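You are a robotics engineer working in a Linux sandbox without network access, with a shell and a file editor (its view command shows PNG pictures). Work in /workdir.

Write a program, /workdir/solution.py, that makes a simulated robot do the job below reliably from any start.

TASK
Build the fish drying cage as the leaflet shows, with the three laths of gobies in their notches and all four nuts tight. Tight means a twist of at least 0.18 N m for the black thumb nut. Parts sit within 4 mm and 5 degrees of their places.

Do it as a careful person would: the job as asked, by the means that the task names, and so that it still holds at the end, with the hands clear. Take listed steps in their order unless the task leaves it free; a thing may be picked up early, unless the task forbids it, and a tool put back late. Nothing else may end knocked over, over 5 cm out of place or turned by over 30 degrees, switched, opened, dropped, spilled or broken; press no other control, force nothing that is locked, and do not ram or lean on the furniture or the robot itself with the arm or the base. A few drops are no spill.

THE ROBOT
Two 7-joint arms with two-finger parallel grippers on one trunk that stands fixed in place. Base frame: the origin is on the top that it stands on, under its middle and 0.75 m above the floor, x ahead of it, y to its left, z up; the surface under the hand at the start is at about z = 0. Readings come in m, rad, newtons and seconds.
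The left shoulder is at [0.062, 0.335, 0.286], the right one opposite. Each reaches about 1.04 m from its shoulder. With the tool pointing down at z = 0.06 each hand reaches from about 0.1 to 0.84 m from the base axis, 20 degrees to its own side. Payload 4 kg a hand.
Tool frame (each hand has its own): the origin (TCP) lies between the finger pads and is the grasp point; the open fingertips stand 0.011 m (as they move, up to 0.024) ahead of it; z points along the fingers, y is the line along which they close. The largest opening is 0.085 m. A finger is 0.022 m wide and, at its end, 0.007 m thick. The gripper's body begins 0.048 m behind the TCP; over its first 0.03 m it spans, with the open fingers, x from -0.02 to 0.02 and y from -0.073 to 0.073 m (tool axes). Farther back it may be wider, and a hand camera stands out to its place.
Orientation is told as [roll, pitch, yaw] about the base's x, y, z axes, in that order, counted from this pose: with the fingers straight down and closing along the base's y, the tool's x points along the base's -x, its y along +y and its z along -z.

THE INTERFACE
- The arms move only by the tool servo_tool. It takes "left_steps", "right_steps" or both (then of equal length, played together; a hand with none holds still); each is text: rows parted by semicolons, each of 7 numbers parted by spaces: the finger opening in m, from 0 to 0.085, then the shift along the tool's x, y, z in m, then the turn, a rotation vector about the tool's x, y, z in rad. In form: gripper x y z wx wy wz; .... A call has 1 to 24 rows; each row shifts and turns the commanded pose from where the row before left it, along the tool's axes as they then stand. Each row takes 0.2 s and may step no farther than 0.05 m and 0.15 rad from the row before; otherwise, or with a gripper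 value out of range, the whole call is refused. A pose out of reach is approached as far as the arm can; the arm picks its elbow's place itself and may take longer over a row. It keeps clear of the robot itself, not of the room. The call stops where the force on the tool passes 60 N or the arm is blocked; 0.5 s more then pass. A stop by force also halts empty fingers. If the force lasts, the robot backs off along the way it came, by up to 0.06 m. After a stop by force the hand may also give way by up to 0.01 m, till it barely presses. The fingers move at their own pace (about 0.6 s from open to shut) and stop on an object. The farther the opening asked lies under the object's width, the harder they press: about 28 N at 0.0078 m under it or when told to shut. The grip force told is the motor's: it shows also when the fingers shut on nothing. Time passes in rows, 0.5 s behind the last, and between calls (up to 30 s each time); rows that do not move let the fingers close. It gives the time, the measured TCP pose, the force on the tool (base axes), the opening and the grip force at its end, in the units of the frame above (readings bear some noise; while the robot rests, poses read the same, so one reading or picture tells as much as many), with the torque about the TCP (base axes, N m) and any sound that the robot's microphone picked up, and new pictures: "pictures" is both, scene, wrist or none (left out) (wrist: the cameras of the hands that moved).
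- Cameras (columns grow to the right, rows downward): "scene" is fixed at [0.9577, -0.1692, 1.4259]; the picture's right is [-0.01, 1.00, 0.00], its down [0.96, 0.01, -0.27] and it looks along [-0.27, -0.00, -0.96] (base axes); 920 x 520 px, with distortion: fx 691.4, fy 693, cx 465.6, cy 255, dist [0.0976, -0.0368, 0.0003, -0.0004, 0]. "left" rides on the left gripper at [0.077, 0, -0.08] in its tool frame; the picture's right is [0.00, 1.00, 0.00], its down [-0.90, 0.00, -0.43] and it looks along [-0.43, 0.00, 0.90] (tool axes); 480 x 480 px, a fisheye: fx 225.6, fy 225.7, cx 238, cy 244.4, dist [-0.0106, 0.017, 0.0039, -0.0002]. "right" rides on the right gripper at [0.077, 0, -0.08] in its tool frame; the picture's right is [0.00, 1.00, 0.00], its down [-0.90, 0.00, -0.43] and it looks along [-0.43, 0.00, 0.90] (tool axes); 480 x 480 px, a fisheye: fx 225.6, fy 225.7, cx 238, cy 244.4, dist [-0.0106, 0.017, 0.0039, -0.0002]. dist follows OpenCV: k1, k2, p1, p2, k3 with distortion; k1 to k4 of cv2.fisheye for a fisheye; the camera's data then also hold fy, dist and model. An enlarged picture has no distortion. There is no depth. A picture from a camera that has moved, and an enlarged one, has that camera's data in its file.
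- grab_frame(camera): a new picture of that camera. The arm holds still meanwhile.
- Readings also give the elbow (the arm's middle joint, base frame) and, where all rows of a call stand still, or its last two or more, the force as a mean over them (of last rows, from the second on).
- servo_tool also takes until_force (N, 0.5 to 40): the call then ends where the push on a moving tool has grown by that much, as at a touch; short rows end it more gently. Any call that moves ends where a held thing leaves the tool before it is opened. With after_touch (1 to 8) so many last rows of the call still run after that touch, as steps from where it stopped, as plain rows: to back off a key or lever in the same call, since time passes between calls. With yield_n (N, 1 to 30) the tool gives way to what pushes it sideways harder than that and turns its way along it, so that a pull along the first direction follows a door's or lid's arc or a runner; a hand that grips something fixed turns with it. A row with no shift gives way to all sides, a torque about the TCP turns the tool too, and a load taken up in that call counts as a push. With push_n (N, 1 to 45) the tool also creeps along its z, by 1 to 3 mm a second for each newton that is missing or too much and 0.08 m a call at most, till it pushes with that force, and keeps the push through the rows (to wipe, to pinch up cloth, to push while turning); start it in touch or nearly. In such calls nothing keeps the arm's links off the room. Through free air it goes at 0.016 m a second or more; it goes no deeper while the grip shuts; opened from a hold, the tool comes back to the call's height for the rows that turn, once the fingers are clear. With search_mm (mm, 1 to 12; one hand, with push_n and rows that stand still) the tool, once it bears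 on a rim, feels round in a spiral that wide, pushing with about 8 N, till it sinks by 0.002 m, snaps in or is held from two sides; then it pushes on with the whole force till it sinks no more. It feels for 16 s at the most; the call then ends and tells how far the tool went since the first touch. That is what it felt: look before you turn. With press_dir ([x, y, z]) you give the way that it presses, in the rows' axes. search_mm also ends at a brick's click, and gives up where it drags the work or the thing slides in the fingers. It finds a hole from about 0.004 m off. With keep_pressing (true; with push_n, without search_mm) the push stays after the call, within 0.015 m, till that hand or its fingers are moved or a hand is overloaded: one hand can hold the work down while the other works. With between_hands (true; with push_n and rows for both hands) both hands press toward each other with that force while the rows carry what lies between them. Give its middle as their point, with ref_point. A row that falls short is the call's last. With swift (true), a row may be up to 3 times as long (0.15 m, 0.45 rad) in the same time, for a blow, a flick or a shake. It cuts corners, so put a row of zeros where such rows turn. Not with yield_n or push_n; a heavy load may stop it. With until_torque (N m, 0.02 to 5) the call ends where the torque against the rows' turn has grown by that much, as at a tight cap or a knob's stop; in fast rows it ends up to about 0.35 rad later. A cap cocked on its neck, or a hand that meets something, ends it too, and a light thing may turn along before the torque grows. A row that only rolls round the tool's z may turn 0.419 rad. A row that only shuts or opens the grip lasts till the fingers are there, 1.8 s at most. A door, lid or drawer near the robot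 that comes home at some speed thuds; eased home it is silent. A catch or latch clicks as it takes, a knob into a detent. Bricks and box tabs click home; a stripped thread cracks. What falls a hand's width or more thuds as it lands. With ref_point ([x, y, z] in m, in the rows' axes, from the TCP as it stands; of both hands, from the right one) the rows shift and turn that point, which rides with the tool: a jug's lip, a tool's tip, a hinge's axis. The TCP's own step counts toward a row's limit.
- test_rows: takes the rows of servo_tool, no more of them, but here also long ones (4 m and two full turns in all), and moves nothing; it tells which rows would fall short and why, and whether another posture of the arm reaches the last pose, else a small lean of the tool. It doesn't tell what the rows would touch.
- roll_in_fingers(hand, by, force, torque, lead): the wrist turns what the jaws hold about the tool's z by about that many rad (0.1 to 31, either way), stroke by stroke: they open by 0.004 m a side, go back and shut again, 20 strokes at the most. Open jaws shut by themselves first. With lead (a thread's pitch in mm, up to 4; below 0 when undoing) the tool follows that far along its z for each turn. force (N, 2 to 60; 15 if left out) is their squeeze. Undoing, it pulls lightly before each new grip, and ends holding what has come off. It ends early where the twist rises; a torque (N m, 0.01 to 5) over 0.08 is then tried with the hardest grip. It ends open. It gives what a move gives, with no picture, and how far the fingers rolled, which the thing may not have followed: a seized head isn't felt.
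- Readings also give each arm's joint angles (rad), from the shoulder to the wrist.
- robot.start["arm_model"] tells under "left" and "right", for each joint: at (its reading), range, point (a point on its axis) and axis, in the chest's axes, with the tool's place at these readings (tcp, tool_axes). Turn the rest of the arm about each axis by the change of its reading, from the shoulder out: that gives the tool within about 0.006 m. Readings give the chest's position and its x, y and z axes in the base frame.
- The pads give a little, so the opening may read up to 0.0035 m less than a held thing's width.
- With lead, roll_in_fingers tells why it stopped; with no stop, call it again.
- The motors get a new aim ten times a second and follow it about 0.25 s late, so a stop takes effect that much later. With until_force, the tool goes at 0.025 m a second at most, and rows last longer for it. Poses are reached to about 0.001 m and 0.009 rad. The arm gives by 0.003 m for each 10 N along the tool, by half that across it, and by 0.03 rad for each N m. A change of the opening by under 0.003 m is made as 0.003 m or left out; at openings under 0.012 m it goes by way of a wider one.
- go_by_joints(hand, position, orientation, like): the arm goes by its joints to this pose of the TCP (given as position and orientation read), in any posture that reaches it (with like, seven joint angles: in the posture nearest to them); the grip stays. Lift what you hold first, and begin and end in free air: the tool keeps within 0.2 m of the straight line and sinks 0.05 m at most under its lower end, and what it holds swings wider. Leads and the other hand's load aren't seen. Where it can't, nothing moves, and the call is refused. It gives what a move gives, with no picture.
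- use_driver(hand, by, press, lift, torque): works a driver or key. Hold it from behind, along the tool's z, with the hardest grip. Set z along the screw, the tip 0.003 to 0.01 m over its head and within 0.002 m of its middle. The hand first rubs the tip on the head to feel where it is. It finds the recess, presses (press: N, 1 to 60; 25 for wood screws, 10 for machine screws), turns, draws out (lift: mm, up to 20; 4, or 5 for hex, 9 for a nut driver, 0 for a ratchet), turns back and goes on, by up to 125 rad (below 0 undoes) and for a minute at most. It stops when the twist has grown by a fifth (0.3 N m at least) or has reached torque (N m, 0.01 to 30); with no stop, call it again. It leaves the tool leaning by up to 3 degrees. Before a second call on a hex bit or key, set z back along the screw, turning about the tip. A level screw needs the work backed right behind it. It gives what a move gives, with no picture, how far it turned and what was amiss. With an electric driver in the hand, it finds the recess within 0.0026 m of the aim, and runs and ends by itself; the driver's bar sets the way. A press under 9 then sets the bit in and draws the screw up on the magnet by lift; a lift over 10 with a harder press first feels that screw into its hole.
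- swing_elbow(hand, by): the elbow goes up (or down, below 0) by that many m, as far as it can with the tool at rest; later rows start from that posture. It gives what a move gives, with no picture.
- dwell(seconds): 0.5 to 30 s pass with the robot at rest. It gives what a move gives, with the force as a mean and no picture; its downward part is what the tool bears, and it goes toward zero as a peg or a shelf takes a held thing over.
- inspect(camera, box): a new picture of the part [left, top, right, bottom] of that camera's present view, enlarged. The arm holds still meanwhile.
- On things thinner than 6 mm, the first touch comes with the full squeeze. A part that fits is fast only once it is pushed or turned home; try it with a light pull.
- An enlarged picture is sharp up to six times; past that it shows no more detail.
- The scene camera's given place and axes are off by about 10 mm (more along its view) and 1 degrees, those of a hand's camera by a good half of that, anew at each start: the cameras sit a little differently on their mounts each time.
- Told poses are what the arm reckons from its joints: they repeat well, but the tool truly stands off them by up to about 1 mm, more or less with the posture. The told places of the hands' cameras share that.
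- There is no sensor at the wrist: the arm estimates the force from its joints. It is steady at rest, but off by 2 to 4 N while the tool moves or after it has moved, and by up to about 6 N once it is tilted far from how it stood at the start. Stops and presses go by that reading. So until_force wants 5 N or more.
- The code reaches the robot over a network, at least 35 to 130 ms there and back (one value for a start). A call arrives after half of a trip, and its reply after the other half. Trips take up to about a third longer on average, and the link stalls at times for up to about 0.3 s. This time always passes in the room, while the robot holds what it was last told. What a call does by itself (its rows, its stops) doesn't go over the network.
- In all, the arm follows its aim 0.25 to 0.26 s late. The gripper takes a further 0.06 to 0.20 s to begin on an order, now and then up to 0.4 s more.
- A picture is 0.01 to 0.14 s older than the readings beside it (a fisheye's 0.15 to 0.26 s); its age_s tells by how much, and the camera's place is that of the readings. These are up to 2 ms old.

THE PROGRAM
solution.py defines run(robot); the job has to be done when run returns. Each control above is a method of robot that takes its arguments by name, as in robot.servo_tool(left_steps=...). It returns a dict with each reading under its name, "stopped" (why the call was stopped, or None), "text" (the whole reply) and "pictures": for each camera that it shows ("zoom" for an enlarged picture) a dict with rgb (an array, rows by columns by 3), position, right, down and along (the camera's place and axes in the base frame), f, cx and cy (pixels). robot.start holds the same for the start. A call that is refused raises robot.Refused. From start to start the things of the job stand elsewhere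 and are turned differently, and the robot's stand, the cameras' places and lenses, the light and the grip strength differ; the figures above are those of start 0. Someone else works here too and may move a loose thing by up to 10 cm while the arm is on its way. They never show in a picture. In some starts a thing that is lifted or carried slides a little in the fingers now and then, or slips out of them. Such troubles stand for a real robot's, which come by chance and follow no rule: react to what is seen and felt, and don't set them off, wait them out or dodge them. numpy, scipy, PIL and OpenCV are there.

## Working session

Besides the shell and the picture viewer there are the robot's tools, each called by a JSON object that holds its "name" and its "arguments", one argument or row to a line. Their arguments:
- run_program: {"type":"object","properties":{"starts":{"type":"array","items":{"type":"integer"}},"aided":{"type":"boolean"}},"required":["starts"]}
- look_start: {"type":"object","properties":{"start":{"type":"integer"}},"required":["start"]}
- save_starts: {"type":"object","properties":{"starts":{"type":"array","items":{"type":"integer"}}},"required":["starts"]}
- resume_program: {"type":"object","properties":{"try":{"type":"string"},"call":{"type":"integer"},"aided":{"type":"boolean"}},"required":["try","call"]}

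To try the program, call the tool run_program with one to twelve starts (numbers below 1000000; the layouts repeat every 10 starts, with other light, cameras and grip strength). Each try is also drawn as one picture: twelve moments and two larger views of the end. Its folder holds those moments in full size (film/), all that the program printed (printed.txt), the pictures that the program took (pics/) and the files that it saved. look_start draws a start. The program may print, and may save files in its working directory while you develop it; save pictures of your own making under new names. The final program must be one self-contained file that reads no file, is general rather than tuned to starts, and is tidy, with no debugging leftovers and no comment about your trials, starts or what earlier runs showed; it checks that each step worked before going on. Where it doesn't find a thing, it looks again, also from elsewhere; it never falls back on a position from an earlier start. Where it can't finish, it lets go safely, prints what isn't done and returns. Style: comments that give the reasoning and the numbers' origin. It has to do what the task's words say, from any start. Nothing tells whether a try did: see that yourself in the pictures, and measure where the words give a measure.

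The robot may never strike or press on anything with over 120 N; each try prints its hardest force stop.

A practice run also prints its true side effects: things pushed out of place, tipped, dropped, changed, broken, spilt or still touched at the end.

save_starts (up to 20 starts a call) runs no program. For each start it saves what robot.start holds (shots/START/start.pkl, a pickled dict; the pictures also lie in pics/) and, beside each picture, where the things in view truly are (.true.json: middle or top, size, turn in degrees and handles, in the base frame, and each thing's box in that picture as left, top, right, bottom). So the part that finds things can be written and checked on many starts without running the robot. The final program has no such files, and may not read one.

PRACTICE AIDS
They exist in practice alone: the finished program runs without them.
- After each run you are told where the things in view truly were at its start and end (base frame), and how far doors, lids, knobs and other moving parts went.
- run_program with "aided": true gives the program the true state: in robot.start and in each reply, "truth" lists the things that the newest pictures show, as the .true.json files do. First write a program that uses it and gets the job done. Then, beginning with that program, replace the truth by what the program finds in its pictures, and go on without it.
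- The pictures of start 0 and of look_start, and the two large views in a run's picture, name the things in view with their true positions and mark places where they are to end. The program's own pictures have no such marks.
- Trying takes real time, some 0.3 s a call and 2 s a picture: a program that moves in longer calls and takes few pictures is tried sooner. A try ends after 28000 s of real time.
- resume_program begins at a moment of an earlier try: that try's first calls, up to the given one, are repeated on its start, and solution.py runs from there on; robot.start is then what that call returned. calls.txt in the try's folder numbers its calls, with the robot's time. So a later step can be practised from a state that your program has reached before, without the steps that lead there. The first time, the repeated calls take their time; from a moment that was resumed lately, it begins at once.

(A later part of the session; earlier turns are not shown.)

{"name": "run_program", "arguments": {
  "starts": [400,401,402,403,404,405,406,408,409,410,411,412]
}}

```text
start 400: the program ran to its end; ended at 1868 s after 861 calls; force stops 0; side effects: none; picture: runs/045_start400/film.png
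truly, at the start (base frame, m): grooved post middle [0.608, -0.28, 0.076], turned 90.0 degrees; grooved post middle [0.608, -0.21, 0.076], turned 180.0 degrees; grooved post middle [0.608, -0.14, 0.076], turned 90.0 degrees; grooved post middle [0.608, -0.07, 0.076], turned 180.0 degrees; long gauze panel middle [0.424, -0.465, 0.074], turned 90.0 degrees; long gauze panel middle [0.499, -0.465, 0.074], turned 90.0 degrees; short gauze panel middle [0.572, -0.445, 0.075], turned 90.0 degrees; short gauze panel middle [0.647, -0.445, 0.075], turned 90.0 degrees; lath of gobies middle [0.675, 0.11, 0.07], turned 180.0 degrees; lath of gobies middle [0.63, 0.11, 0.07], turned 180.0 degrees; lath of gobies middle [0.585, 0.11, 0.07], turned 180.0 degrees; cage roof middle [0.46, 0.11, 0.025], turned 90.0 degrees; black thumb nut middle [0.67, -0.28, 0.016], turned 90.0 degrees; black thumb nut middle [0.67, -0.21, 0.016], turned 90.0 degrees; black thumb nut middle [0.67, -0.14, 0.016], turned 90.0 degrees; black thumb nut middle [0.67, -0.07, 0.016], turned 90.0 degrees
truly, at the end (base frame, m): grooved post middle [0.54, -0.274, 0.095], turned 91.0 degrees; grooved post middle [0.539, -0.074, 0.095], turned 178.0 degrees; grooved post middle [0.41, -0.274, 0.095], turned 1.0 degrees; grooved post middle [0.409, -0.074, 0.095], turned -90.0 degrees; long gauze panel middle [0.539, -0.174, 0.095], turned -90.0 degrees; long gauze panel middle [0.409, -0.174, 0.095], turned -90.0 degrees; short gauze panel middle [0.475, -0.074, 0.095], turned -180.0 degrees; short gauze panel middle [0.475, -0.274, 0.095], turned 180.0 degrees; lath of gobies middle [0.472, -0.175, 0.107], turned -90.0 degrees; lath of gobies middle [0.474, -0.229, 0.107], turned 90.0 degrees;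 lath of gobies middle [0.474, -0.12, 0.107], turned -90.0 degrees; cage roof middle [0.476, -0.175, 0.179], turned 90.0 degrees; black thumb nut middle [0.41, -0.075, 0.18], turned 97.0 degrees; black thumb nut middle [0.54, -0.274, 0.18], turned 61.0 degrees; black thumb nut middle [0.54, -0.074, 0.18], turned 107.0 degrees; black thumb nut middle [0.41, -0.275, 0.18], turned 9.0 degrees
The cage is built and all four nuts are tight.

start 401: the program ran to its end; ended at 1940 s after 906 calls; force stops 0; side effects: none; picture: runs/045_start401/film.png
truly, at the start (base frame, m): grooved post middle [0.608, -0.08, 0.076], turned 90.0 degrees; grooved post middle [0.608, -0.01, 0.076], turned 180.0 degrees; grooved post middle [0.608, 0.06, 0.076], turned 90.0 degrees; grooved post middle [0.608, 0.13, 0.076], turned 180.0 degrees; long gauze panel middle [0.424, -0.265, 0.074], turned 90.0 degrees; long gauze panel middle [0.499, -0.265, 0.074], turned 90.0 degrees; short gauze panel middle [0.572, -0.245, 0.075], turned 90.0 degrees; short gauze panel middle [0.647, -0.245, 0.075], turned 90.0 degrees; lath of gobies middle [0.675, 0.31, 0.07], turned 180.0 degrees; lath of gobies middle [0.63, 0.31, 0.07], turned 180.0 degrees; lath of gobies middle [0.585, 0.31, 0.07], turned 180.0 degrees; cage roof middle [0.46, 0.31, 0.025], turned 90.0 degrees; black thumb nut middle [0.67, -0.08, 0.016], turned 90.0 degrees; black thumb nut middle [0.67, -0.01, 0.016], turned 90.0 degrees; black thumb nut middle [0.67, 0.06, 0.016], turned 90.0 degrees; black thumb nut middle [0.67, 0.13, 0.016], turned 90.0 degrees
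truly, at the end (base frame, m): grooved post middle [0.537, -0.074, 0.095], turned 89.0 degrees; grooved post middle [0.407, -0.074, 0.095], turned 2.0 degrees; grooved post middle [0.537, 0.126, 0.095], turned -179.0 degrees; long gauze panel middle [0.537, 0.026, 0.095], turned 90.0 degrees; short gauze panel middle [0.471, 0.126, 0.095], turned 0.0 degrees; short gauze panel middle [0.472, -0.073, 0.095], turned 0.0 degrees; lath of gobies middle [0.472, -0.029, 0.107], turned -90.0 degrees; lath of gobies middle [0.471, 0.026, 0.107], turned -90.0 degrees; cage roof middle [0.472, 0.025, 0.179], turned 90.0 degrees; black thumb nut middle [0.407, -0.075, 0.18], turned 101.0 degrees; black thumb nut middle [0.537, -0.074, 0.18], turned 57.0 degrees; black thumb nut middle [0.407, 0.125, 0.18], turned 59.0 degrees; black thumb nut middle [0.537, 0.126, 0.18], turned 15.0 degrees; scrap tray middle [0.565, -0.645, 0.014], turned 90.0 degrees; fish drying cage leaflet middle [0.247, 0.331, 0.133], turned 93.0 degrees; hand seamer leaflet middle [0.291, -0.875, 0.133], turned 90.0 degrees
Setback: the nut is not where it was
The cage is built and all four nuts are tight.

start 402: the program ran to its end; ended at 1843 s after 840 calls; force stops 0; side effects: none; picture: runs/045_start402/film.png
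truly, at the start (base frame, m): grooved post middle [0.608, -0.08, 0.076], turned 90.0 degrees; grooved post middle [0.608, -0.01, 0.076], turned 180.0 degrees; grooved post middle [0.608, 0.06, 0.076], turned 90.0 degrees; grooved post middle [0.608, 0.13, 0.076], turned 180.0 degrees; long gauze panel middle [0.424, -0.265, 0.074], turned 90.0 degrees; long gauze panel middle [0.499, -0.265, 0.074], turned 90.0 degrees; short gauze panel middle [0.572, -0.245, 0.075], turned 90.0 degrees; short gauze panel middle [0.647, -0.245, 0.075], turned 90.0 degrees; lath of gobies middle [0.675, 0.31, 0.07], turned 180.0 degrees; lath of gobies middle [0.63, 0.31, 0.07], turned 180.0 degrees; lath of gobies middle [0.585, 0.31, 0.07], turned 180.0 degrees; cage roof middle [0.46, 0.31, 0.025], turned 90.0 degrees; black thumb nut middle [0.67, -0.08, 0.016], turned 90.0 degrees; black thumb nut middle [0.67, -0.01, 0.016], turned 90.0 degrees; black thumb nut middle [0.67, 0.06, 0.016], turned 90.0 degrees; black thumb nut middle [0.67, 0.13, 0.016], turned 90.0 degrees
truly, at the end (base frame, m): grooved post middle [0.537, -0.075, 0.095], turned 90.0 degrees; grooved post middle [0.407, -0.075, 0.095], turned 0.0 degrees; grooved post middle [0.537, 0.124, 0.095], turned -180.0 degrees; long gauze panel middle [0.537, 0.024, 0.095], turned 90.0 degrees; short gauze panel middle [0.472, 0.124, 0.095], turned 0.0 degrees; short gauze panel middle [0.471, -0.075, 0.095], turned 0.0 degrees; lath of gobies middle [0.471, 0.025, 0.107], turned -91.0 degrees; lath of gobies middle [0.471, -0.03, 0.107], turned -90.0 degrees; cage roof middle [0.472, 0.025, 0.179], turned 90.0 degrees; black thumb nut middle [0.407, -0.075, 0.18], turned 100.0 degrees; black thumb nut middle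 [0.537, -0.075, 0.18], turned 58.0 degrees; black thumb nut middle [0.537, 0.125, 0.18], turned 44.0 degrees; black thumb nut middle [0.407, 0.125, 0.18], turned 20.0 degrees; scrap tray middle [0.565, -0.645, 0.014], turned 90.0 degrees; hand seamer leaflet middle [0.291, -0.875, 0.133], turned 90.0 degrees; fish drying cage leaflet middle [0.236, 0.261, 0.133], turned 85.0 degrees
The cage is built and all four nuts are tight.

start 403: the program ran to its end; ended at 2162 s after 843 calls; force stops 0; side effects: none; picture: runs/045_start403/film.png
truly, at the start (base frame, m): grooved post middle [0.608, -0.28, 0.076], turned 90.0 degrees; grooved post middle [0.608, -0.21, 0.076], turned 180.0 degrees; grooved post middle [0.608, -0.14, 0.076], turned 90.0 degrees; grooved post middle [0.608, -0.07, 0.076], turned 180.0 degrees; long gauze panel middle [0.423, -0.465, 0.074], turned 90.0 degrees; long gauze panel middle [0.498, -0.465, 0.074], turned 90.0 degrees; short gauze panel middle [0.572, -0.445, 0.075], turned 90.0 degrees; short gauze panel middle [0.647, -0.445, 0.075], turned 90.0 degrees; lath of gobies middle [0.675, 0.11, 0.07], turned 180.0 degrees; lath of gobies middle [0.63, 0.11, 0.07], turned 180.0 degrees; lath of gobies middle [0.585, 0.11, 0.07], turned 180.0 degrees; cage roof middle [0.46, 0.11, 0.025], turned 90.0 degrees; black thumb nut middle [0.67, -0.28, 0.016], turned 90.0 degrees; black thumb nut middle [0.67, -0.21, 0.016], turned 90.0 degrees; black thumb nut middle [0.67, -0.14, 0.016], turned 90.0 degrees; black thumb nut middle [0.67, -0.07, 0.016], turned 90.0 degrees
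truly, at the end (base frame, m): grooved post middle [0.537, -0.276, 0.095], turned 90.0 degrees; grooved post middle [0.541, -0.076, 0.095], turned 177.0 degrees; grooved post middle [0.407, -0.273, 0.095], turned -1.0 degrees; grooved post middle [0.412, -0.073, 0.095], turned -92.0 degrees; long gauze panel middle [0.409, -0.173, 0.095], turned -91.0 degrees; long gauze panel middle [0.538, -0.176, 0.095], turned -91.0 degrees; short gauze panel middle [0.476, -0.075, 0.095], turned 179.0 degrees; short gauze panel middle [0.471, -0.274, 0.095], turned 179.0 degrees; lath of gobies middle [0.473, -0.175, 0.107], turned -91.0 degrees; lath of gobies middle [0.472, -0.229, 0.107], turned 89.0 degrees; lath of gobies middle [0.474, -0.121, 0.107], turned -91.0 degrees; cage roof middle [0.475, -0.174, 0.179], turned 89.0 degrees; black thumb nut middle [0.407, -0.273, 0.18], turned 55.0 degrees; black thumb nut middle [0.537, -0.276, 0.18], turned 53.0 degrees; black thumb nut middle [0.411, -0.073, 0.18], turned 105.0 degrees; black thumb nut middle [0.541, -0.076, 0.18], turned 56.0 degrees
The cage is built and all four nuts are tight.

start 404: the program ran to its end; ended at 1823 s after 865 calls; force stops 0; side effects: none; picture: runs/045_start404/film.png
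truly, at the start (base frame, m): grooved post middle [0.608, -0.28, 0.076], turned 90.0 degrees; grooved post middle [0.608, -0.21, 0.076], turned 180.0 degrees; grooved post middle [0.608, -0.14, 0.076], turned 90.0 degrees; grooved post middle [0.608, -0.07, 0.076], turned 180.0 degrees; long gauze panel middle [0.423, -0.465, 0.074], turned 90.0 degrees; long gauze panel middle [0.498, -0.465, 0.074], turned 90.0 degrees; short gauze panel middle [0.572, -0.445, 0.075], turned 90.0 degrees; short gauze panel middle [0.647, -0.445, 0.075], turned 90.0 degrees; lath of gobies middle [0.675, 0.11, 0.07], turned 180.0 degrees; lath of gobies middle [0.63, 0.11, 0.07], turned 180.0 degrees; lath of gobies middle [0.585, 0.11, 0.07], turned 180.0 degrees; cage roof middle [0.46, 0.11, 0.025], turned 90.0 degrees; black thumb nut middle [0.67, -0.28, 0.016], turned 90.0 degrees; black thumb nut middle [0.67, -0.21, 0.016], turned 90.0 degrees; black thumb nut middle [0.67, -0.14, 0.016], turned 90.0 degrees; black thumb nut middle [0.67, -0.07, 0.016], turned 90.0 degrees
truly, at the end (base frame, m): grooved post middle [0.538, -0.275, 0.095], turned 90.0 degrees; grooved post middle [0.539, -0.075, 0.095], turned 179.0 degrees; grooved post middle [0.408, -0.274, 0.095], turned -2.0 degrees; grooved post middle [0.409, -0.075, 0.095], turned -90.0 degrees; long gauze panel middle [0.409, -0.174, 0.095], turned -90.0 degrees; long gauze panel middle [0.539, -0.175, 0.095], turned -90.0 degrees; short gauze panel middle [0.473, -0.075, 0.095], turned 180.0 degrees; short gauze panel middle [0.473, -0.274, 0.095], turned -180.0 degrees; lath of gobies middle [0.475, -0.174, 0.107], turned -91.0 degrees; lath of gobies middle [0.474, -0.229, 0.107], turned 89.0 degrees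; lath of gobies middle [0.473, -0.121, 0.107], turned -91.0 degrees; cage roof middle [0.475, -0.174, 0.179], turned 90.0 degrees; black thumb nut middle [0.538, -0.275, 0.18], turned -138.0 degrees; black thumb nut middle [0.409, -0.074, 0.18], turned 104.0 degrees; black thumb nut middle [0.408, -0.274, 0.18], turned 51.0 degrees; black thumb nut middle [0.539, -0.075, 0.18], turned 56.0 degrees
The cage is built and all four nuts are tight.

start 405: the program ran to its end; ended at 1771 s after 836 calls; force stops 0; side effects: none; picture: runs/045_start405/film.png
truly, at the start (base frame, m): grooved post middle [0.608, -0.28, 0.076], turned 90.0 degrees; grooved post middle [0.608, -0.21, 0.076], turned 180.0 degrees; grooved post middle [0.608, -0.14, 0.076], turned 90.0 degrees; grooved post middle [0.608, -0.07, 0.076], turned 180.0 degrees; long gauze panel middle [0.424, -0.465, 0.074], turned 90.0 degrees; long gauze panel middle [0.499, -0.465, 0.074], turned 90.0 degrees; short gauze panel middle [0.572, -0.445, 0.075], turned 90.0 degrees; short gauze panel middle [0.647, -0.445, 0.075], turned 90.0 degrees; lath of gobies middle [0.675, 0.11, 0.07], turned 180.0 degrees; lath of gobies middle [0.63, 0.11, 0.07], turned 180.0 degrees; lath of gobies middle [0.585, 0.11, 0.07], turned 180.0 degrees; cage roof middle [0.46, 0.11, 0.025], turned 90.0 degrees; black thumb nut middle [0.67, -0.28, 0.016], turned 90.0 degrees; black thumb nut middle [0.67, -0.21, 0.016], turned 90.0 degrees; black thumb nut middle [0.67, -0.14, 0.016], turned 90.0 degrees; black thumb nut middle [0.67, -0.07, 0.016], turned 90.0 degrees
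truly, at the end (base frame, m): grooved post middle [0.537, -0.275, 0.095], turned 89.0 degrees; grooved post middle [0.538, -0.074, 0.095], turned 179.0 degrees; grooved post middle [0.406, -0.273, 0.095], turned 0.0 degrees; grooved post middle [0.409, -0.073, 0.095], turned -90.0 degrees; long gauze panel middle [0.408, -0.173, 0.095], turned -91.0 degrees; long gauze panel middle [0.538, -0.175, 0.095], turned -90.0 degrees; short gauze panel middle [0.47, -0.273, 0.095], turned 179.0 degrees; short gauze panel middle [0.474, -0.073, 0.095], turned 179.0 degrees; lath of gobies middle [0.472, -0.175, 0.107], turned -91.0 degrees; lath of gobies middle [0.472, -0.228, 0.107], turned 89.0 degrees; lath of gobies middle [0.472, -0.12, 0.107], turned -91.0 degrees; cage roof middle [0.473, -0.173, 0.179], turned 89.0 degrees; black thumb nut middle [0.538, -0.075, 0.18], turned 113.0 degrees; black thumb nut middle [0.406, -0.274, 0.18], turned 39.0 degrees; black thumb nut middle [0.408, -0.074, 0.18], turned 110.0 degrees; black thumb nut middle [0.536, -0.275, 0.18], turned 5.0 degrees
The cage is built and all four nuts are tight.

start 406: the program ran to its end; ended at 1796 s after 837 calls; force stops 0; side effects: none; picture: runs/045_start406/film.png
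truly, at the start (base frame, m): grooved post middle [0.608, -0.08, 0.076], turned 90.0 degrees; grooved post middle [0.608, -0.01, 0.076], turned 180.0 degrees; grooved post middle [0.608, 0.06, 0.076], turned 90.0 degrees; grooved post middle [0.608, 0.13, 0.076], turned 180.0 degrees; long gauze panel middle [0.424, -0.265, 0.074], turned 90.0 degrees; long gauze panel middle [0.499, -0.265, 0.074], turned 90.0 degrees; short gauze panel middle [0.572, -0.245, 0.075], turned 90.0 degrees; short gauze panel middle [0.647, -0.245, 0.075], turned 90.0 degrees; lath of gobies middle [0.675, 0.31, 0.07], turned 180.0 degrees; lath of gobies middle [0.63, 0.31, 0.07], turned 180.0 degrees; lath of gobies middle [0.585, 0.31, 0.07], turned 180.0 degrees; cage roof middle [0.46, 0.31, 0.025], turned 90.0 degrees; black thumb nut middle [0.67, -0.08, 0.016], turned 90.0 degrees; black thumb nut middle [0.67, -0.01, 0.016], turned 90.0 degrees; black thumb nut middle [0.67, 0.06, 0.016], turned 90.0 degrees; black thumb nut middle [0.67, 0.13, 0.016], turned 90.0 degrees
truly, at the end (base frame, m): grooved post middle [0.537, -0.074, 0.095], turned 90.0 degrees; grooved post middle [0.407, -0.074, 0.095], turned -1.0 degrees; grooved post middle [0.536, 0.126, 0.095], turned -180.0 degrees; long gauze panel middle [0.537, 0.026, 0.095], turned 90.0 degrees; short gauze panel middle [0.471, -0.074, 0.095], turned 0.0 degrees; short gauze panel middle [0.47, 0.125, 0.095], turned 0.0 degrees; lath of gobies middle [0.471, -0.029, 0.107], turned -89.0 degrees; lath of gobies middle [0.471, 0.025, 0.107], turned -89.0 degrees; cage roof middle [0.472, 0.025, 0.179], turned 90.0 degrees; black thumb nut middle [0.407, -0.074, 0.18], turned 54.0 degrees; black thumb nut middle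 [0.537, -0.074, 0.18], turned 55.0 degrees; black thumb nut middle [0.407, 0.126, 0.18], turned 55.0 degrees; black thumb nut middle [0.537, 0.126, 0.18], turned 18.0 degrees; scrap tray middle [0.565, -0.645, 0.014], turned 90.0 degrees; fish drying cage leaflet middle [0.245, 0.327, 0.133], turned 92.0 degrees; hand seamer leaflet middle [0.291, -0.875, 0.133], turned 90.0 degrees
The cage is built and all four nuts are tight.

start 408: the program ran to its end; ended at 1899 s after 901 calls; force stops 0; side effects: none; picture: runs/045_start408/film.png
truly, at the start (base frame, m): grooved post middle [0.608, -0.28, 0.076], turned 90.0 degrees; grooved post middle [0.608, -0.21, 0.076], turned 180.0 degrees; grooved post middle [0.608, -0.14, 0.076], turned 90.0 degrees; grooved post middle [0.608, -0.07, 0.076], turned 180.0 degrees; long gauze panel middle [0.423, -0.465, 0.074], turned 90.0 degrees; long gauze panel middle [0.498, -0.465, 0.074], turned 90.0 degrees; short gauze panel middle [0.572, -0.445, 0.075], turned 90.0 degrees; short gauze panel middle [0.647, -0.445, 0.075], turned 90.0 degrees; lath of gobies middle [0.675, 0.11, 0.07], turned 180.0 degrees; lath of gobies middle [0.63, 0.11, 0.07], turned 180.0 degrees; lath of gobies middle [0.585, 0.11, 0.07], turned 180.0 degrees; cage roof middle [0.46, 0.11, 0.025], turned 90.0 degrees; black thumb nut middle [0.67, -0.28, 0.016], turned 90.0 degrees; black thumb nut middle [0.67, -0.21, 0.016], turned 90.0 degrees; black thumb nut middle [0.67, -0.14, 0.016], turned 90.0 degrees; black thumb nut middle [0.67, -0.07, 0.016], turned 90.0 degrees
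truly, at the end (base frame, m): grooved post middle [0.539, -0.275, 0.095], turned 90.0 degrees; grooved post middle [0.539, -0.075, 0.095], turned 180.0 degrees; grooved post middle [0.409, -0.274, 0.095], turned -2.0 degrees; grooved post middle [0.409, -0.074, 0.095], turned -90.0 degrees; long gauze panel middle [0.539, -0.175, 0.095], turned -90.0 degrees; long gauze panel middle [0.409, -0.174, 0.095], turned -90.0 degrees; short gauze panel middle [0.474, -0.075, 0.095], turned 180.0 degrees; short gauze panel middle [0.474, -0.274, 0.095], turned 180.0 degrees; lath of gobies middle [0.475, -0.229, 0.107], turned 90.0 degrees; lath of gobies middle [0.474, -0.174, 0.107], turned -90.0 degrees; lath of gobies middle [0.474, -0.12, 0.107], turned -90.0 degrees; cage roof middle [0.474, -0.175, 0.179], turned 90.0 degrees; black thumb nut middle [0.538, -0.275, 0.18], turned 55.0 degrees; black thumb nut middle [0.409, -0.075, 0.18], turned 89.0 degrees; black thumb nut middle [0.408, -0.275, 0.18], turned 54.0 degrees; black thumb nut middle [0.539, -0.075, 0.18], turned 55.0 degrees
Setback: the nut is not where it was
The cage is built and all four nuts are tight.

start 409: the program ran to its end; ended at 1768 s after 831 calls; force stops 0; side effects: none; picture: runs/045_start409/film.png
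truly, at the start (base frame, m): grooved post middle [0.608, -0.28, 0.076], turned 90.0 degrees; grooved post middle [0.608, -0.21, 0.076], turned 180.0 degrees; grooved post middle [0.608, -0.14, 0.076], turned 90.0 degrees; grooved post middle [0.608, -0.07, 0.076], turned 180.0 degrees; long gauze panel middle [0.424, -0.465, 0.074], turned 90.0 degrees; long gauze panel middle [0.499, -0.465, 0.074], turned 90.0 degrees; short gauze panel middle [0.572, -0.445, 0.075], turned 90.0 degrees; short gauze panel middle [0.647, -0.445, 0.075], turned 90.0 degrees; lath of gobies middle [0.675, 0.11, 0.07], turned 180.0 degrees; lath of gobies middle [0.63, 0.11, 0.07], turned 180.0 degrees; lath of gobies middle [0.585, 0.11, 0.07], turned 180.0 degrees; cage roof middle [0.46, 0.11, 0.025], turned 90.0 degrees; black thumb nut middle [0.67, -0.28, 0.016], turned 90.0 degrees; black thumb nut middle [0.67, -0.21, 0.016], turned 90.0 degrees; black thumb nut middle [0.67, -0.14, 0.016], turned 90.0 degrees; black thumb nut middle [0.67, -0.07, 0.016], turned 90.0 degrees
truly, at the end (base frame, m): grooved post middle [0.538, -0.275, 0.095], turned 91.0 degrees; grooved post middle [0.54, -0.075, 0.095], turned -180.0 degrees; grooved post middle [0.408, -0.274, 0.095], turned -1.0 degrees; grooved post middle [0.41, -0.075, 0.095], turned -93.0 degrees; long gauze panel middle [0.409, -0.174, 0.095], turned -90.0 degrees; long gauze panel middle [0.539, -0.176, 0.095], turned -91.0 degrees; short gauze panel middle [0.473, -0.276, 0.095], turned 179.0 degrees; short gauze panel middle [0.476, -0.075, 0.095], turned -180.0 degrees; lath of gobies middle [0.473, -0.229, 0.107], turned 89.0 degrees; lath of gobies middle [0.473, -0.175, 0.107], turned -90.0 degrees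; lath of gobies middle [0.475, -0.121, 0.107], turned -90.0 degrees; cage roof middle [0.475, -0.174, 0.179], turned 90.0 degrees; black thumb nut middle [0.54, -0.075, 0.18], turned 109.0 degrees; black thumb nut middle [0.41, -0.074, 0.18], turned 110.0 degrees; black thumb nut middle [0.538, -0.275, 0.18], turned 48.0 degrees; black thumb nut middle [0.408, -0.274, 0.18], turned 12.0 degrees
The cage is built and all four nuts are tight.

start 410: the program ran to its end; ended at 2564 s after 1241 calls; force stops 0; side effects: none; picture: runs/045_start410/film.png
truly, at the start (base frame, m): grooved post middle [0.608, -0.28, 0.076], turned 90.0 degrees; grooved post middle [0.608, -0.21, 0.076], turned 180.0 degrees; grooved post middle [0.608, -0.14, 0.076], turned 90.0 degrees; grooved post middle [0.608, -0.07, 0.076], turned 180.0 degrees; long gauze panel middle [0.423, -0.465, 0.074], turned 90.0 degrees; long gauze panel middle [0.498, -0.465, 0.074], turned 90.0 degrees; short gauze panel middle [0.572, -0.445, 0.075], turned 90.0 degrees; short gauze panel middle [0.647, -0.445, 0.075], turned 90.0 degrees; lath of gobies middle [0.675, 0.11, 0.07], turned 180.0 degrees; lath of gobies middle [0.63, 0.11, 0.07], turned 180.0 degrees; lath of gobies middle [0.585, 0.11, 0.07], turned 180.0 degrees; cage roof middle [0.46, 0.11, 0.025], turned 90.0 degrees; black thumb nut middle [0.67, -0.28, 0.016], turned 90.0 degrees; black thumb nut middle [0.67, -0.21, 0.016], turned 90.0 degrees; black thumb nut middle [0.67, -0.14, 0.016], turned 90.0 degrees; black thumb nut middle [0.67, -0.07, 0.016], turned 90.0 degrees
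truly, at the end (base frame, m): grooved post middle [0.537, -0.276, 0.095], turned 89.0 degrees; grooved post middle [0.537, -0.076, 0.095], turned 179.0 degrees; grooved post middle [0.406, -0.275, 0.095], turned 0.0 degrees; grooved post middle [0.408, -0.075, 0.095], turned -91.0 degrees; long gauze panel middle [0.407, -0.176, 0.095], turned -91.0 degrees; long gauze panel middle [0.537, -0.177, 0.095], turned -90.0 degrees; short gauze panel middle [0.473, -0.076, 0.095], turned 179.0 degrees; short gauze panel middle [0.472, -0.276, 0.095], turned 180.0 degrees; lath of gobies middle [0.473, -0.176, 0.107], turned -91.0 degrees; lath of gobies middle [0.472, -0.231, 0.107], turned 89.0 degrees; lath of gobies middle [0.471, -0.122, 0.107], turned -91.0 degrees; cage roof middle [0.472, -0.175, 0.179], turned 90.0 degrees; black thumb nut middle [0.408, -0.075, 0.18], turned 99.0 degrees; black thumb nut middle [0.538, -0.076, 0.18], turned 90.0 degrees; black thumb nut middle [0.537, -0.276, 0.18], turned 62.0 degrees; black thumb nut middle [0.407, -0.275, 0.18], turned 11.0 degrees
Setback: the short panel slipped out of the right hand
Setback: the fingers did not close on the short panel
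Setback: the fingers did not close on the short panel
Setback: the fingers did not close on the short panel
The cage is built and all four nuts are tight.

start 411: the program ran to its end; ended at 1841 s after 856 calls; force stops 0; side effects: none; picture: runs/045_start411/film.png
truly, at the start (base frame, m): grooved post middle [0.608, -0.08, 0.076], turned 90.0 degrees; grooved post middle [0.608, -0.01, 0.076], turned 180.0 degrees; grooved post middle [0.608, 0.06, 0.076], turned 90.0 degrees; grooved post middle [0.608, 0.13, 0.076], turned 180.0 degrees; long gauze panel middle [0.424, -0.265, 0.074], turned 90.0 degrees; long gauze panel middle [0.499, -0.265, 0.074], turned 90.0 degrees; short gauze panel middle [0.572, -0.245, 0.075], turned 90.0 degrees; short gauze panel middle [0.647, -0.245, 0.075], turned 90.0 degrees; lath of gobies middle [0.675, 0.31, 0.07], turned 180.0 degrees; lath of gobies middle [0.63, 0.31, 0.07], turned 180.0 degrees; lath of gobies middle [0.585, 0.31, 0.07], turned 180.0 degrees; cage roof middle [0.46, 0.31, 0.025], turned 90.0 degrees; black thumb nut middle [0.67, -0.08, 0.016], turned 90.0 degrees; black thumb nut middle [0.67, -0.01, 0.016], turned 90.0 degrees; black thumb nut middle [0.67, 0.06, 0.016], turned 90.0 degrees; black thumb nut middle [0.67, 0.13, 0.016], turned 90.0 degrees
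truly, at the end (base frame, m): grooved post middle [0.536, -0.075, 0.095], turned 90.0 degrees; grooved post middle [0.407, -0.075, 0.095], turned -2.0 degrees; grooved post middle [0.537, 0.125, 0.095], turned -180.0 degrees; long gauze panel middle [0.536, 0.025, 0.095], turned 90.0 degrees; short gauze panel middle [0.47, 0.125, 0.095], turned 0.0 degrees; short gauze panel middle [0.471, -0.075, 0.095], turned 0.0 degrees; lath of gobies middle [0.471, -0.03, 0.107], turned -90.0 degrees; lath of gobies middle [0.471, 0.025, 0.107], turned -89.0 degrees; cage roof middle [0.471, 0.025, 0.179], turned 90.0 degrees; black thumb nut middle [0.407, -0.075, 0.18], turned 49.0 degrees; black thumb nut middle [0.537, -0.075, 0.18], turned 60.0 degrees; black thumb nut middle [0.536, 0.125, 0.18], turned 54.0 degrees; black thumb nut middle [0.406, 0.125, 0.18], turned 17.0 degrees; scrap tray middle [0.565, -0.645, 0.014], turned 90.0 degrees; fish drying cage leaflet middle [0.247, 0.331, 0.133], turned 93.0 degrees; hand seamer leaflet middle [0.291, -0.875, 0.133], turned 90.0 degrees
The cage is built and all four nuts are tight.

start 412: the program ran to its end; ended at 1966 s after 926 calls; force stops 0; side effects: none; picture: runs/045_start412/film.png
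truly, at the start (base frame, m): grooved post middle [0.608, -0.08, 0.076], turned 90.0 degrees; grooved post middle [0.608, -0.01, 0.076], turned 180.0 degrees; grooved post middle [0.608, 0.06, 0.076], turned 90.0 degrees; grooved post middle [0.608, 0.13, 0.076], turned 180.0 degrees; long gauze panel middle [0.424, -0.265, 0.074], turned 90.0 degrees; long gauze panel middle [0.499, -0.265, 0.074], turned 90.0 degrees; short gauze panel middle [0.572, -0.245, 0.075], turned 90.0 degrees; short gauze panel middle [0.647, -0.245, 0.075], turned 90.0 degrees; lath of gobies middle [0.675, 0.31, 0.07], turned 180.0 degrees; lath of gobies middle [0.63, 0.31, 0.07], turned 180.0 degrees; lath of gobies middle [0.585, 0.31, 0.07], turned 180.0 degrees; cage roof middle [0.46, 0.31, 0.025], turned 90.0 degrees; black thumb nut middle [0.67, -0.08, 0.016], turned 90.0 degrees; black thumb nut middle [0.67, -0.01, 0.016], turned 90.0 degrees; black thumb nut middle [0.67, 0.06, 0.016], turned 90.0 degrees; black thumb nut middle [0.67, 0.13, 0.016], turned 90.0 degrees
truly, at the end (base frame, m): grooved post middle [0.537, -0.075, 0.095], turned 91.0 degrees; grooved post middle [0.406, 0.125, 0.095], turned -90.0 degrees; grooved post middle [0.406, -0.074, 0.095], turned 1.0 degrees; grooved post middle [0.535, 0.125, 0.095], turned -180.0 degrees; long gauze panel middle [0.536, 0.025, 0.095], turned 90.0 degrees; short gauze panel middle [0.47, 0.125, 0.095], turned 0.0 degrees; short gauze panel middle [0.471, -0.074, 0.095], turned 0.0 degrees; lath of gobies middle [0.471, 0.024, 0.107], turned -90.0 degrees; lath of gobies middle [0.471, -0.03, 0.107], turned -90.0 degrees; cage roof middle [0.472, 0.026, 0.179], turned 90.0 degrees; black thumb nut middle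 [0.407, -0.075, 0.18], turned 103.0 degrees; black thumb nut middle [0.537, -0.074, 0.18], turned 56.0 degrees; black thumb nut middle [0.536, 0.126, 0.18], turned 57.0 degrees; black thumb nut middle [0.406, 0.125, 0.18], turned 0.0 degrees; scrap tray middle [0.565, -0.645, 0.014], turned 90.0 degrees; hand seamer leaflet middle [0.291, -0.875, 0.133], turned 90.0 degrees
Setback: the fingers met something on the way to the roof
The cage is built and all four nuts are tight.
```

```bash
cd /workdir; cp solution.py dev/fallback_045.py; cat dev/open_cage.py; python dev/open_cage.py 045 dev/open045.png; cat runs/045_start410/printed.txt | tail -20; cat runs/045_start412/printed.txt | tail
```

```text
"""Montage: the open cage from above in the last hand picture before the roof is fetched."""
import sys, glob, json, re, os
import numpy as np, cv2
prefix, out = sys.argv[1], sys.argv[2]
tiles = []
for d in sorted(glob.glob(f"runs/{prefix}_start*")):
    s = int(d.split("start")[1])
    c = np.array([0.472, -0.175 + 0.2 * (s % 10 in (1, 2, 6, 7)), 0.16])
    best = None
    for f in sorted(glob.glob(d + "/pics/*_[lr]*.json"), key=lambda f: int(os.path.basename(f).split("_")[0])):
        j = json.load(open(f))
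        p = np.array(j["position"])
        if np.linalg.norm(p[:2] - c[:2]) > 0.13 or not 0.3 < p[2] < 0.45:
            continue
        R = np.array([j["right"], j["down"], j["along"]])
        def px(q):
            x, y, z = R @ (q - p); r = np.hypot(x, y) + 1e-9; a = np.arctan2(r, z)
            return np.array([j["cx"] + j["f"] * a * x / r, j["cy"] + j["f"] * a * y / r])
        im = cv2.imread(f[:-4] + "png")
        pts = [px(c + (a, b, 0)).astype(int) for a in (-0.035, 0.035) for b in (-0.08, -0.03, 0.03, 0.08)]
        if any(min(q) < 0 or max(q) > 479 for q in pts):
            continue
        cols = np.array([im[q[1], q[0]] for q in pts], float)
        grey = np.median(cols, 0)
        # the roof is an even, pale face
        flat = (np.abs(cols - grey).max(1) < 18).sum() >= 6 and grey.min() > 95
        gx, gy = np.meshgrid(np.linspace(-0.13, 0.13, 400), np.linspace(-0.09, 0.09, 277))
        Q = np.stack([c[0] + gy, c[1] + gx, 0 * gx + c[2]], -1) - p
        X = Q @ R.T; r = np.hypot(X[..., 0], X[..., 1]) + 1e-9; a = np.arctan2(r, X[..., 2])
        t = cv2.remap(im, (j["cx"] + j["f"] * a * X[..., 0] / r).astype("f4"), (j["cy"] + j["f"] * a * X[..., 1] / r).astype("f4"), cv2.INTER_CUBIC)
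        hsv = cv2.cvtColor(t, cv2.COLOR_BGR2HSV)
        g = cv2.GaussianBlur(hsv[..., 2].astype("f4"), (0, 0), 2)
        even = (np.hypot(cv2.Sobel(g, -1, 1, 0), cv2.Sobel(g, -1, 0, 1)) < 5) & (hsv[..., 1] < 75) & (g > 0.75 * np.percentile(g, 90))
        if even.mean() > 0.4 and best and int(os.path.basename(f).split("_")[0]) > 450:
            break
        best = (os.path.basename(f), t)
    t = best[1]
    t = np.clip(t * (150 / np.percentile(t, 90)), 0, 255).astype("u1")
    cv2.putText(t, f"{s} {best[0][:-5]}", (4, 16), 0, 0.55, (0, 255, 255), 2)
    tiles.append(t)
while len(tiles) % 4: tiles.append(0 * tiles[0])
cv2.imwrite(out, np.vstack([np.hstack(tiles[i:i + 4]) for i in range(0, len(tiles), 4)]))
Setback: the short panel slipped out of the right hand
Setback: the fingers did not close on the short panel
Setback: the fingers did not close on the short panel
Setback: the fingers did not close on the short panel
The cage is built and all four nuts are tight.
Setback: the fingers met something on the way to the roof
The cage is built and all four nuts are tight.
```

View /workdir/runs/045_start410/film.png

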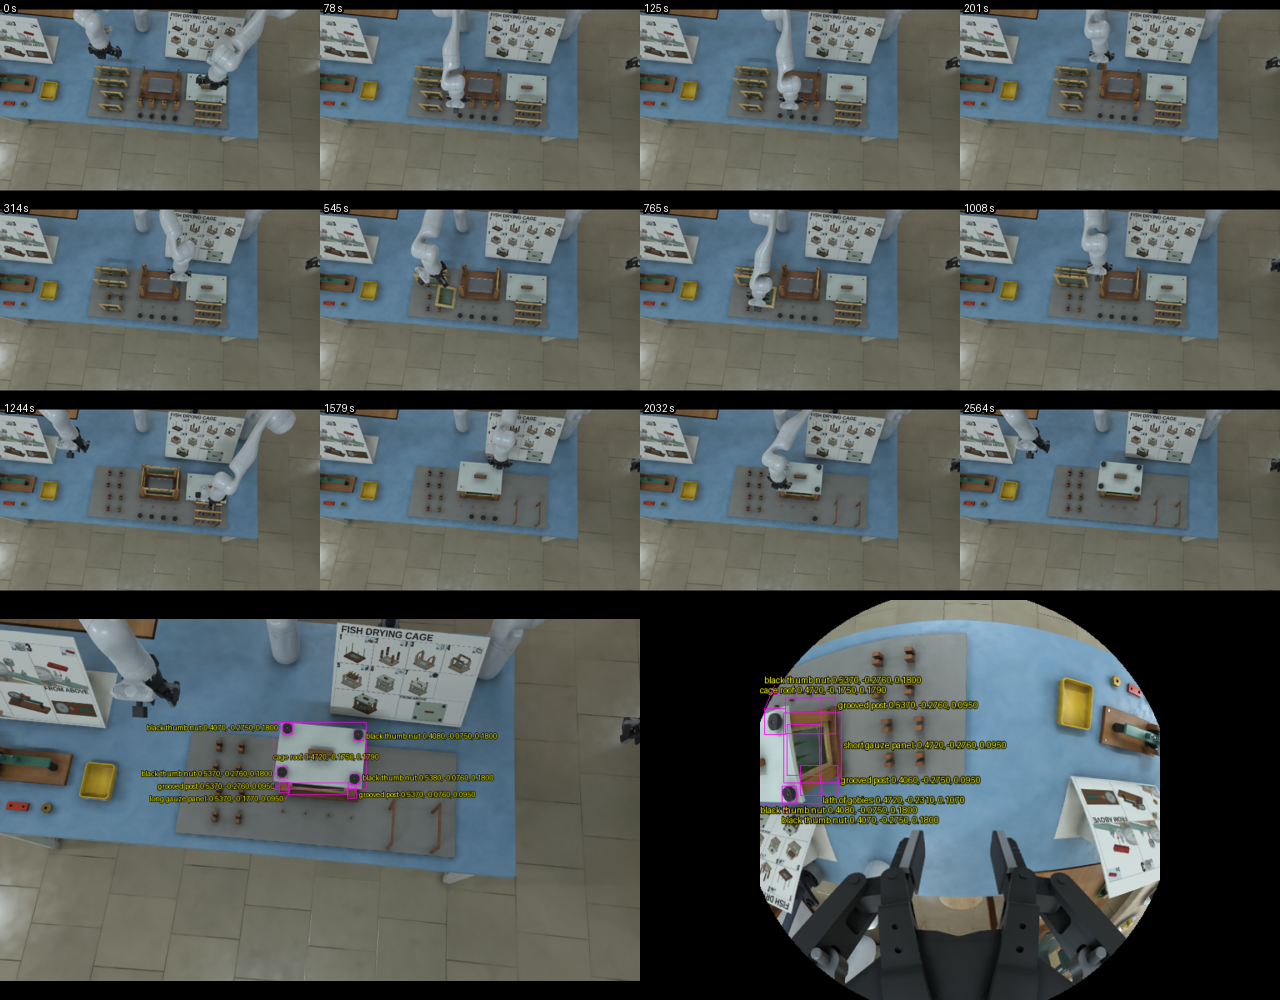

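View /workdir/dev/open045.png

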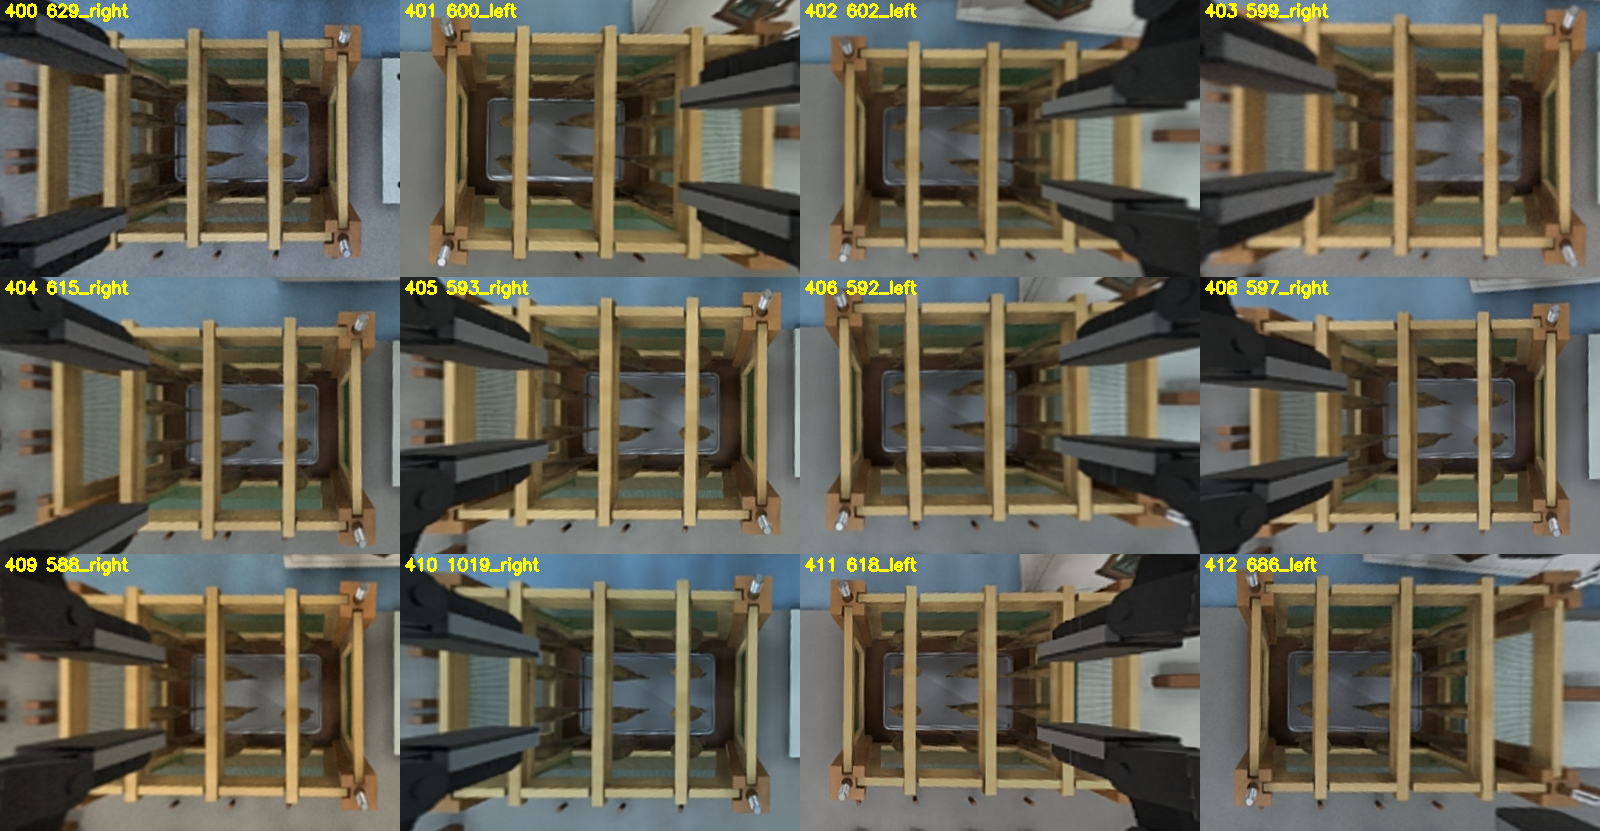

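View /workdir/runs/045_start412/film.png

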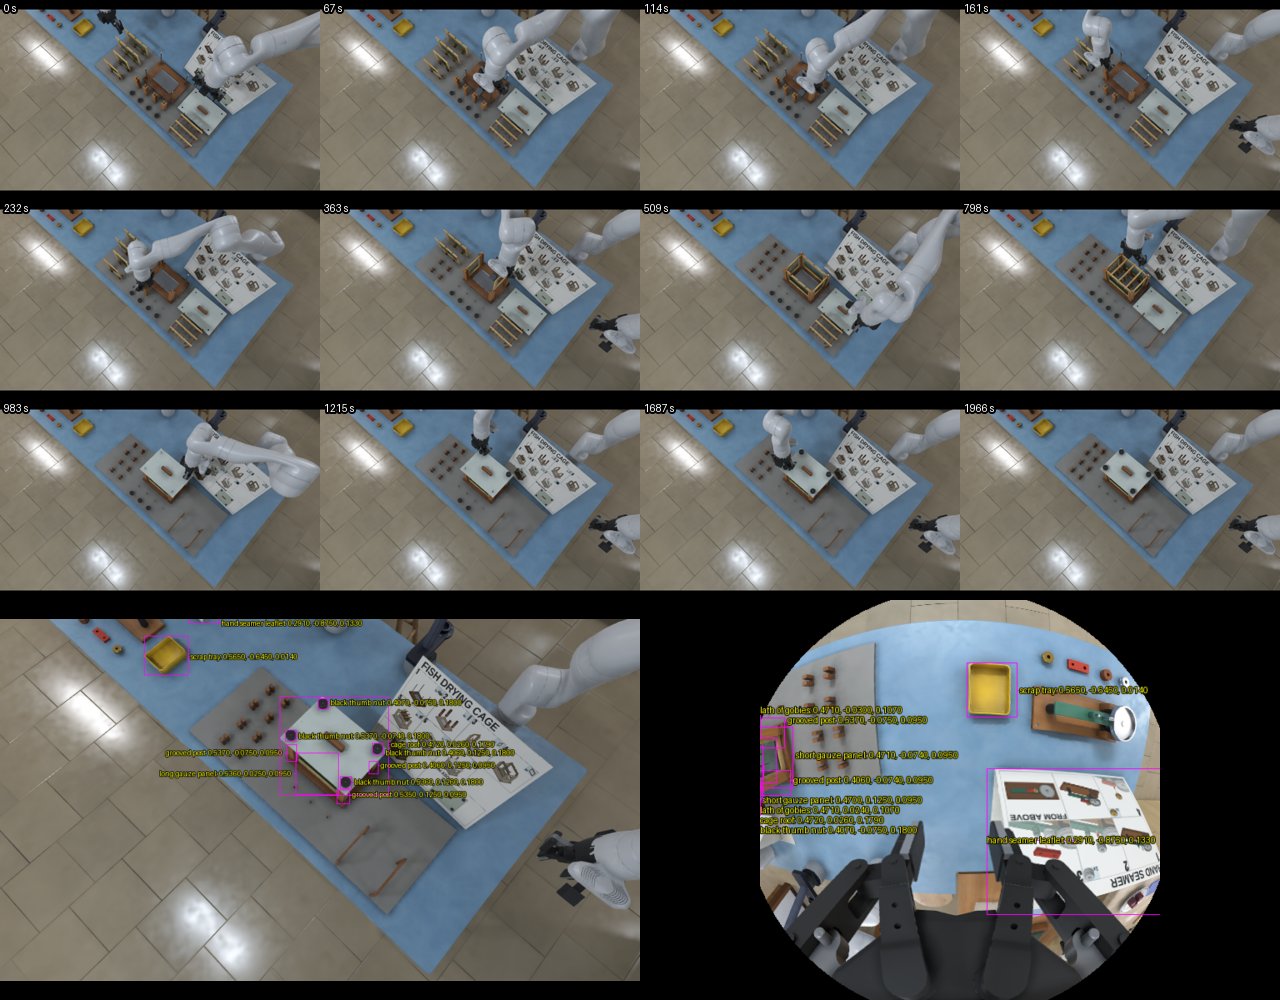

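```bash
cd /workdir; grep -n -i "stop" runs/045_start412/calls.txt | head -30; sed -n 680,720p runs/045_start412/calls.txt | cut -c1-220; cmp solution.py dev/fallback_045.py && echo same; grep -n -i -E "debug|truth|start [0-9]|trial|earlier run|open\(|imwrite|pickle|np\.save|np\.load" solution.py | head; python -m pyflakes solution.py 2>&1 | head
```

```text
680 879.9 s inspect
681 882.0 s servo_tool
682 882.1 s grab_frame
683 882.2 s inspect
684 882.2 s inspect
685 890.5 s servo_tool
686 890.6 s grab_frame
687 890.6 s inspect
688 893.6 s servo_tool
689 893.7 s grab_frame
690 893.8 s inspect
691 894.8 s servo_tool
692 897.4 s servo_tool
693 897.4 s grab_frame
694 898.6 s servo_tool
695 899.4 s servo_tool
696 899.4 s grab_frame
697 899.5 s inspect
698 902.0 s servo_tool
699 905.6 s servo_tool
700 905.7 s grab_frame
701 905.8 s inspect
702 909.4 s servo_tool
703 909.4 s grab_frame
704 909.5 s inspect
705 910.7 s grab_frame
706 911.9 s servo_tool
707 911.9 s grab_frame
708 914.3 s servo_tool
709 917.3 s servo_tool
710 917.3 s grab_frame
711 917.4 s inspect
712 983.0 s roll_in_fingers
713 1042.3 s roll_in_fingers
714 1096.1 s roll_in_fingers
715 1097.1 s servo_tool
716 1097.9 s servo_tool
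717 1098.8 s servo_tool
718 1099.6 s servo_tool
719 1101.7 s swing_elbow
720 1106.8 s servo_tool
same
python3.13: No module named pyflakes
```

```bash
cd /workdir; sed -n 1,95p solution.py; sed -n '/^def run/,$p' solution.py; grep -n "print(" solution.py
```

```text
"""Builds the fish drying cage with two arms, guided by the hand cameras."""
import functools
import heapq
import itertools

import cv2
import numpy as np
from scipy.ndimage import gaussian_filter1d, maximum_filter, maximum_filter1d
from scipy.optimize import linear_sum_assignment
from scipy.spatial.transform import Rotation

MM = 1e-3
PI = np.pi


# ---------------------------------------------------------------- rigid motions (4 x 4 matrices)

def frame(position=(0, 0, 0), axes=None):
    T = np.eye(4)
    T[:3, 3] = position
    if axes is not None:
        T[:3, :3] = axes
    return T


def shift(x=0.0, y=0.0, z=0.0):
    return frame((x, y, z))


def turn(x=0.0, y=0.0, z=0.0):
    return frame(axes=Rotation.from_rotvec([x, y, z]).as_matrix())


def twist(v):
    """A shift (first three numbers) and a rotation vector (last three) as one motion."""
    return shift(*v[:3]) @ turn(*v[3:])


def motions(shifts, turns):
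    """Many motions at once, from their shifts and rotation vectors."""
    T = np.tile(np.eye(4), (len(turns), 1, 1))
    T[:, :3, :3], T[:, :3, 3] = Rotation.from_rotvec(turns).as_matrix(), shifts
    return T


def untwist(T):
    return np.r_[T[:3, 3], Rotation.from_matrix(T[:3, :3]).as_rotvec()]


def inverse(T):
    return frame(-T[:3, :3].T @ T[:3, 3], T[:3, :3].T)


def apply(T, points):
    return np.asarray(points) @ T[:3, :3].T + T[:3, 3]


def unit(v):
    return v / (np.linalg.norm(v, axis=-1, keepdims=True) + 1e-12)


def wrap(angle):
    return (angle + PI) % (2 * PI) - PI


def heading(T):
    """The direction of a frame's x axis seen from above."""
    return np.arctan2(T[1, 0], T[0, 0])


def upright(T):
    """The frame at the same place and with the same heading whose z points straight up."""
    return shift(*T[:3, 3]) @ turn(z=heading(T))


DOWN = turn(y=PI)  # the tool's axes at orientation [0, 0, 0]: fingers straight down


def looking_down(x, y, z, yaw):
    return shift(x, y, z) @ turn(z=yaw) @ DOWN


def raised(T, height):
    return shift(z=height) @ T


def straightened(tool):
    """The pose with the fingers turned straight down by the shortest way."""
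    lean = unit(np.cross(tool[:3, 2], (0, 0, -1))) * np.arccos(np.clip(-tool[2, 2], -1, 1))
    return frame(tool[:3, 3], turn(*lean)[:3, :3] @ tool[:3, :3])


# ---------------------------------------------------------------- the kit's parts
# Sizes are in mm, measured by triangulation in enlarged pictures of the parts. A part's origin is the
# middle of the face that it rests on, its x runs along its length and its z points up.
def run(robot):
    job = Job(robot)
    job.build()
    job.finish()
2387:                print("Setback:", trouble)
2401:            print("Setback:", trouble)
2404:        print("Not done: " + "; ".join(undone) if undone else "The cage is built and all four nuts are tight.")
```

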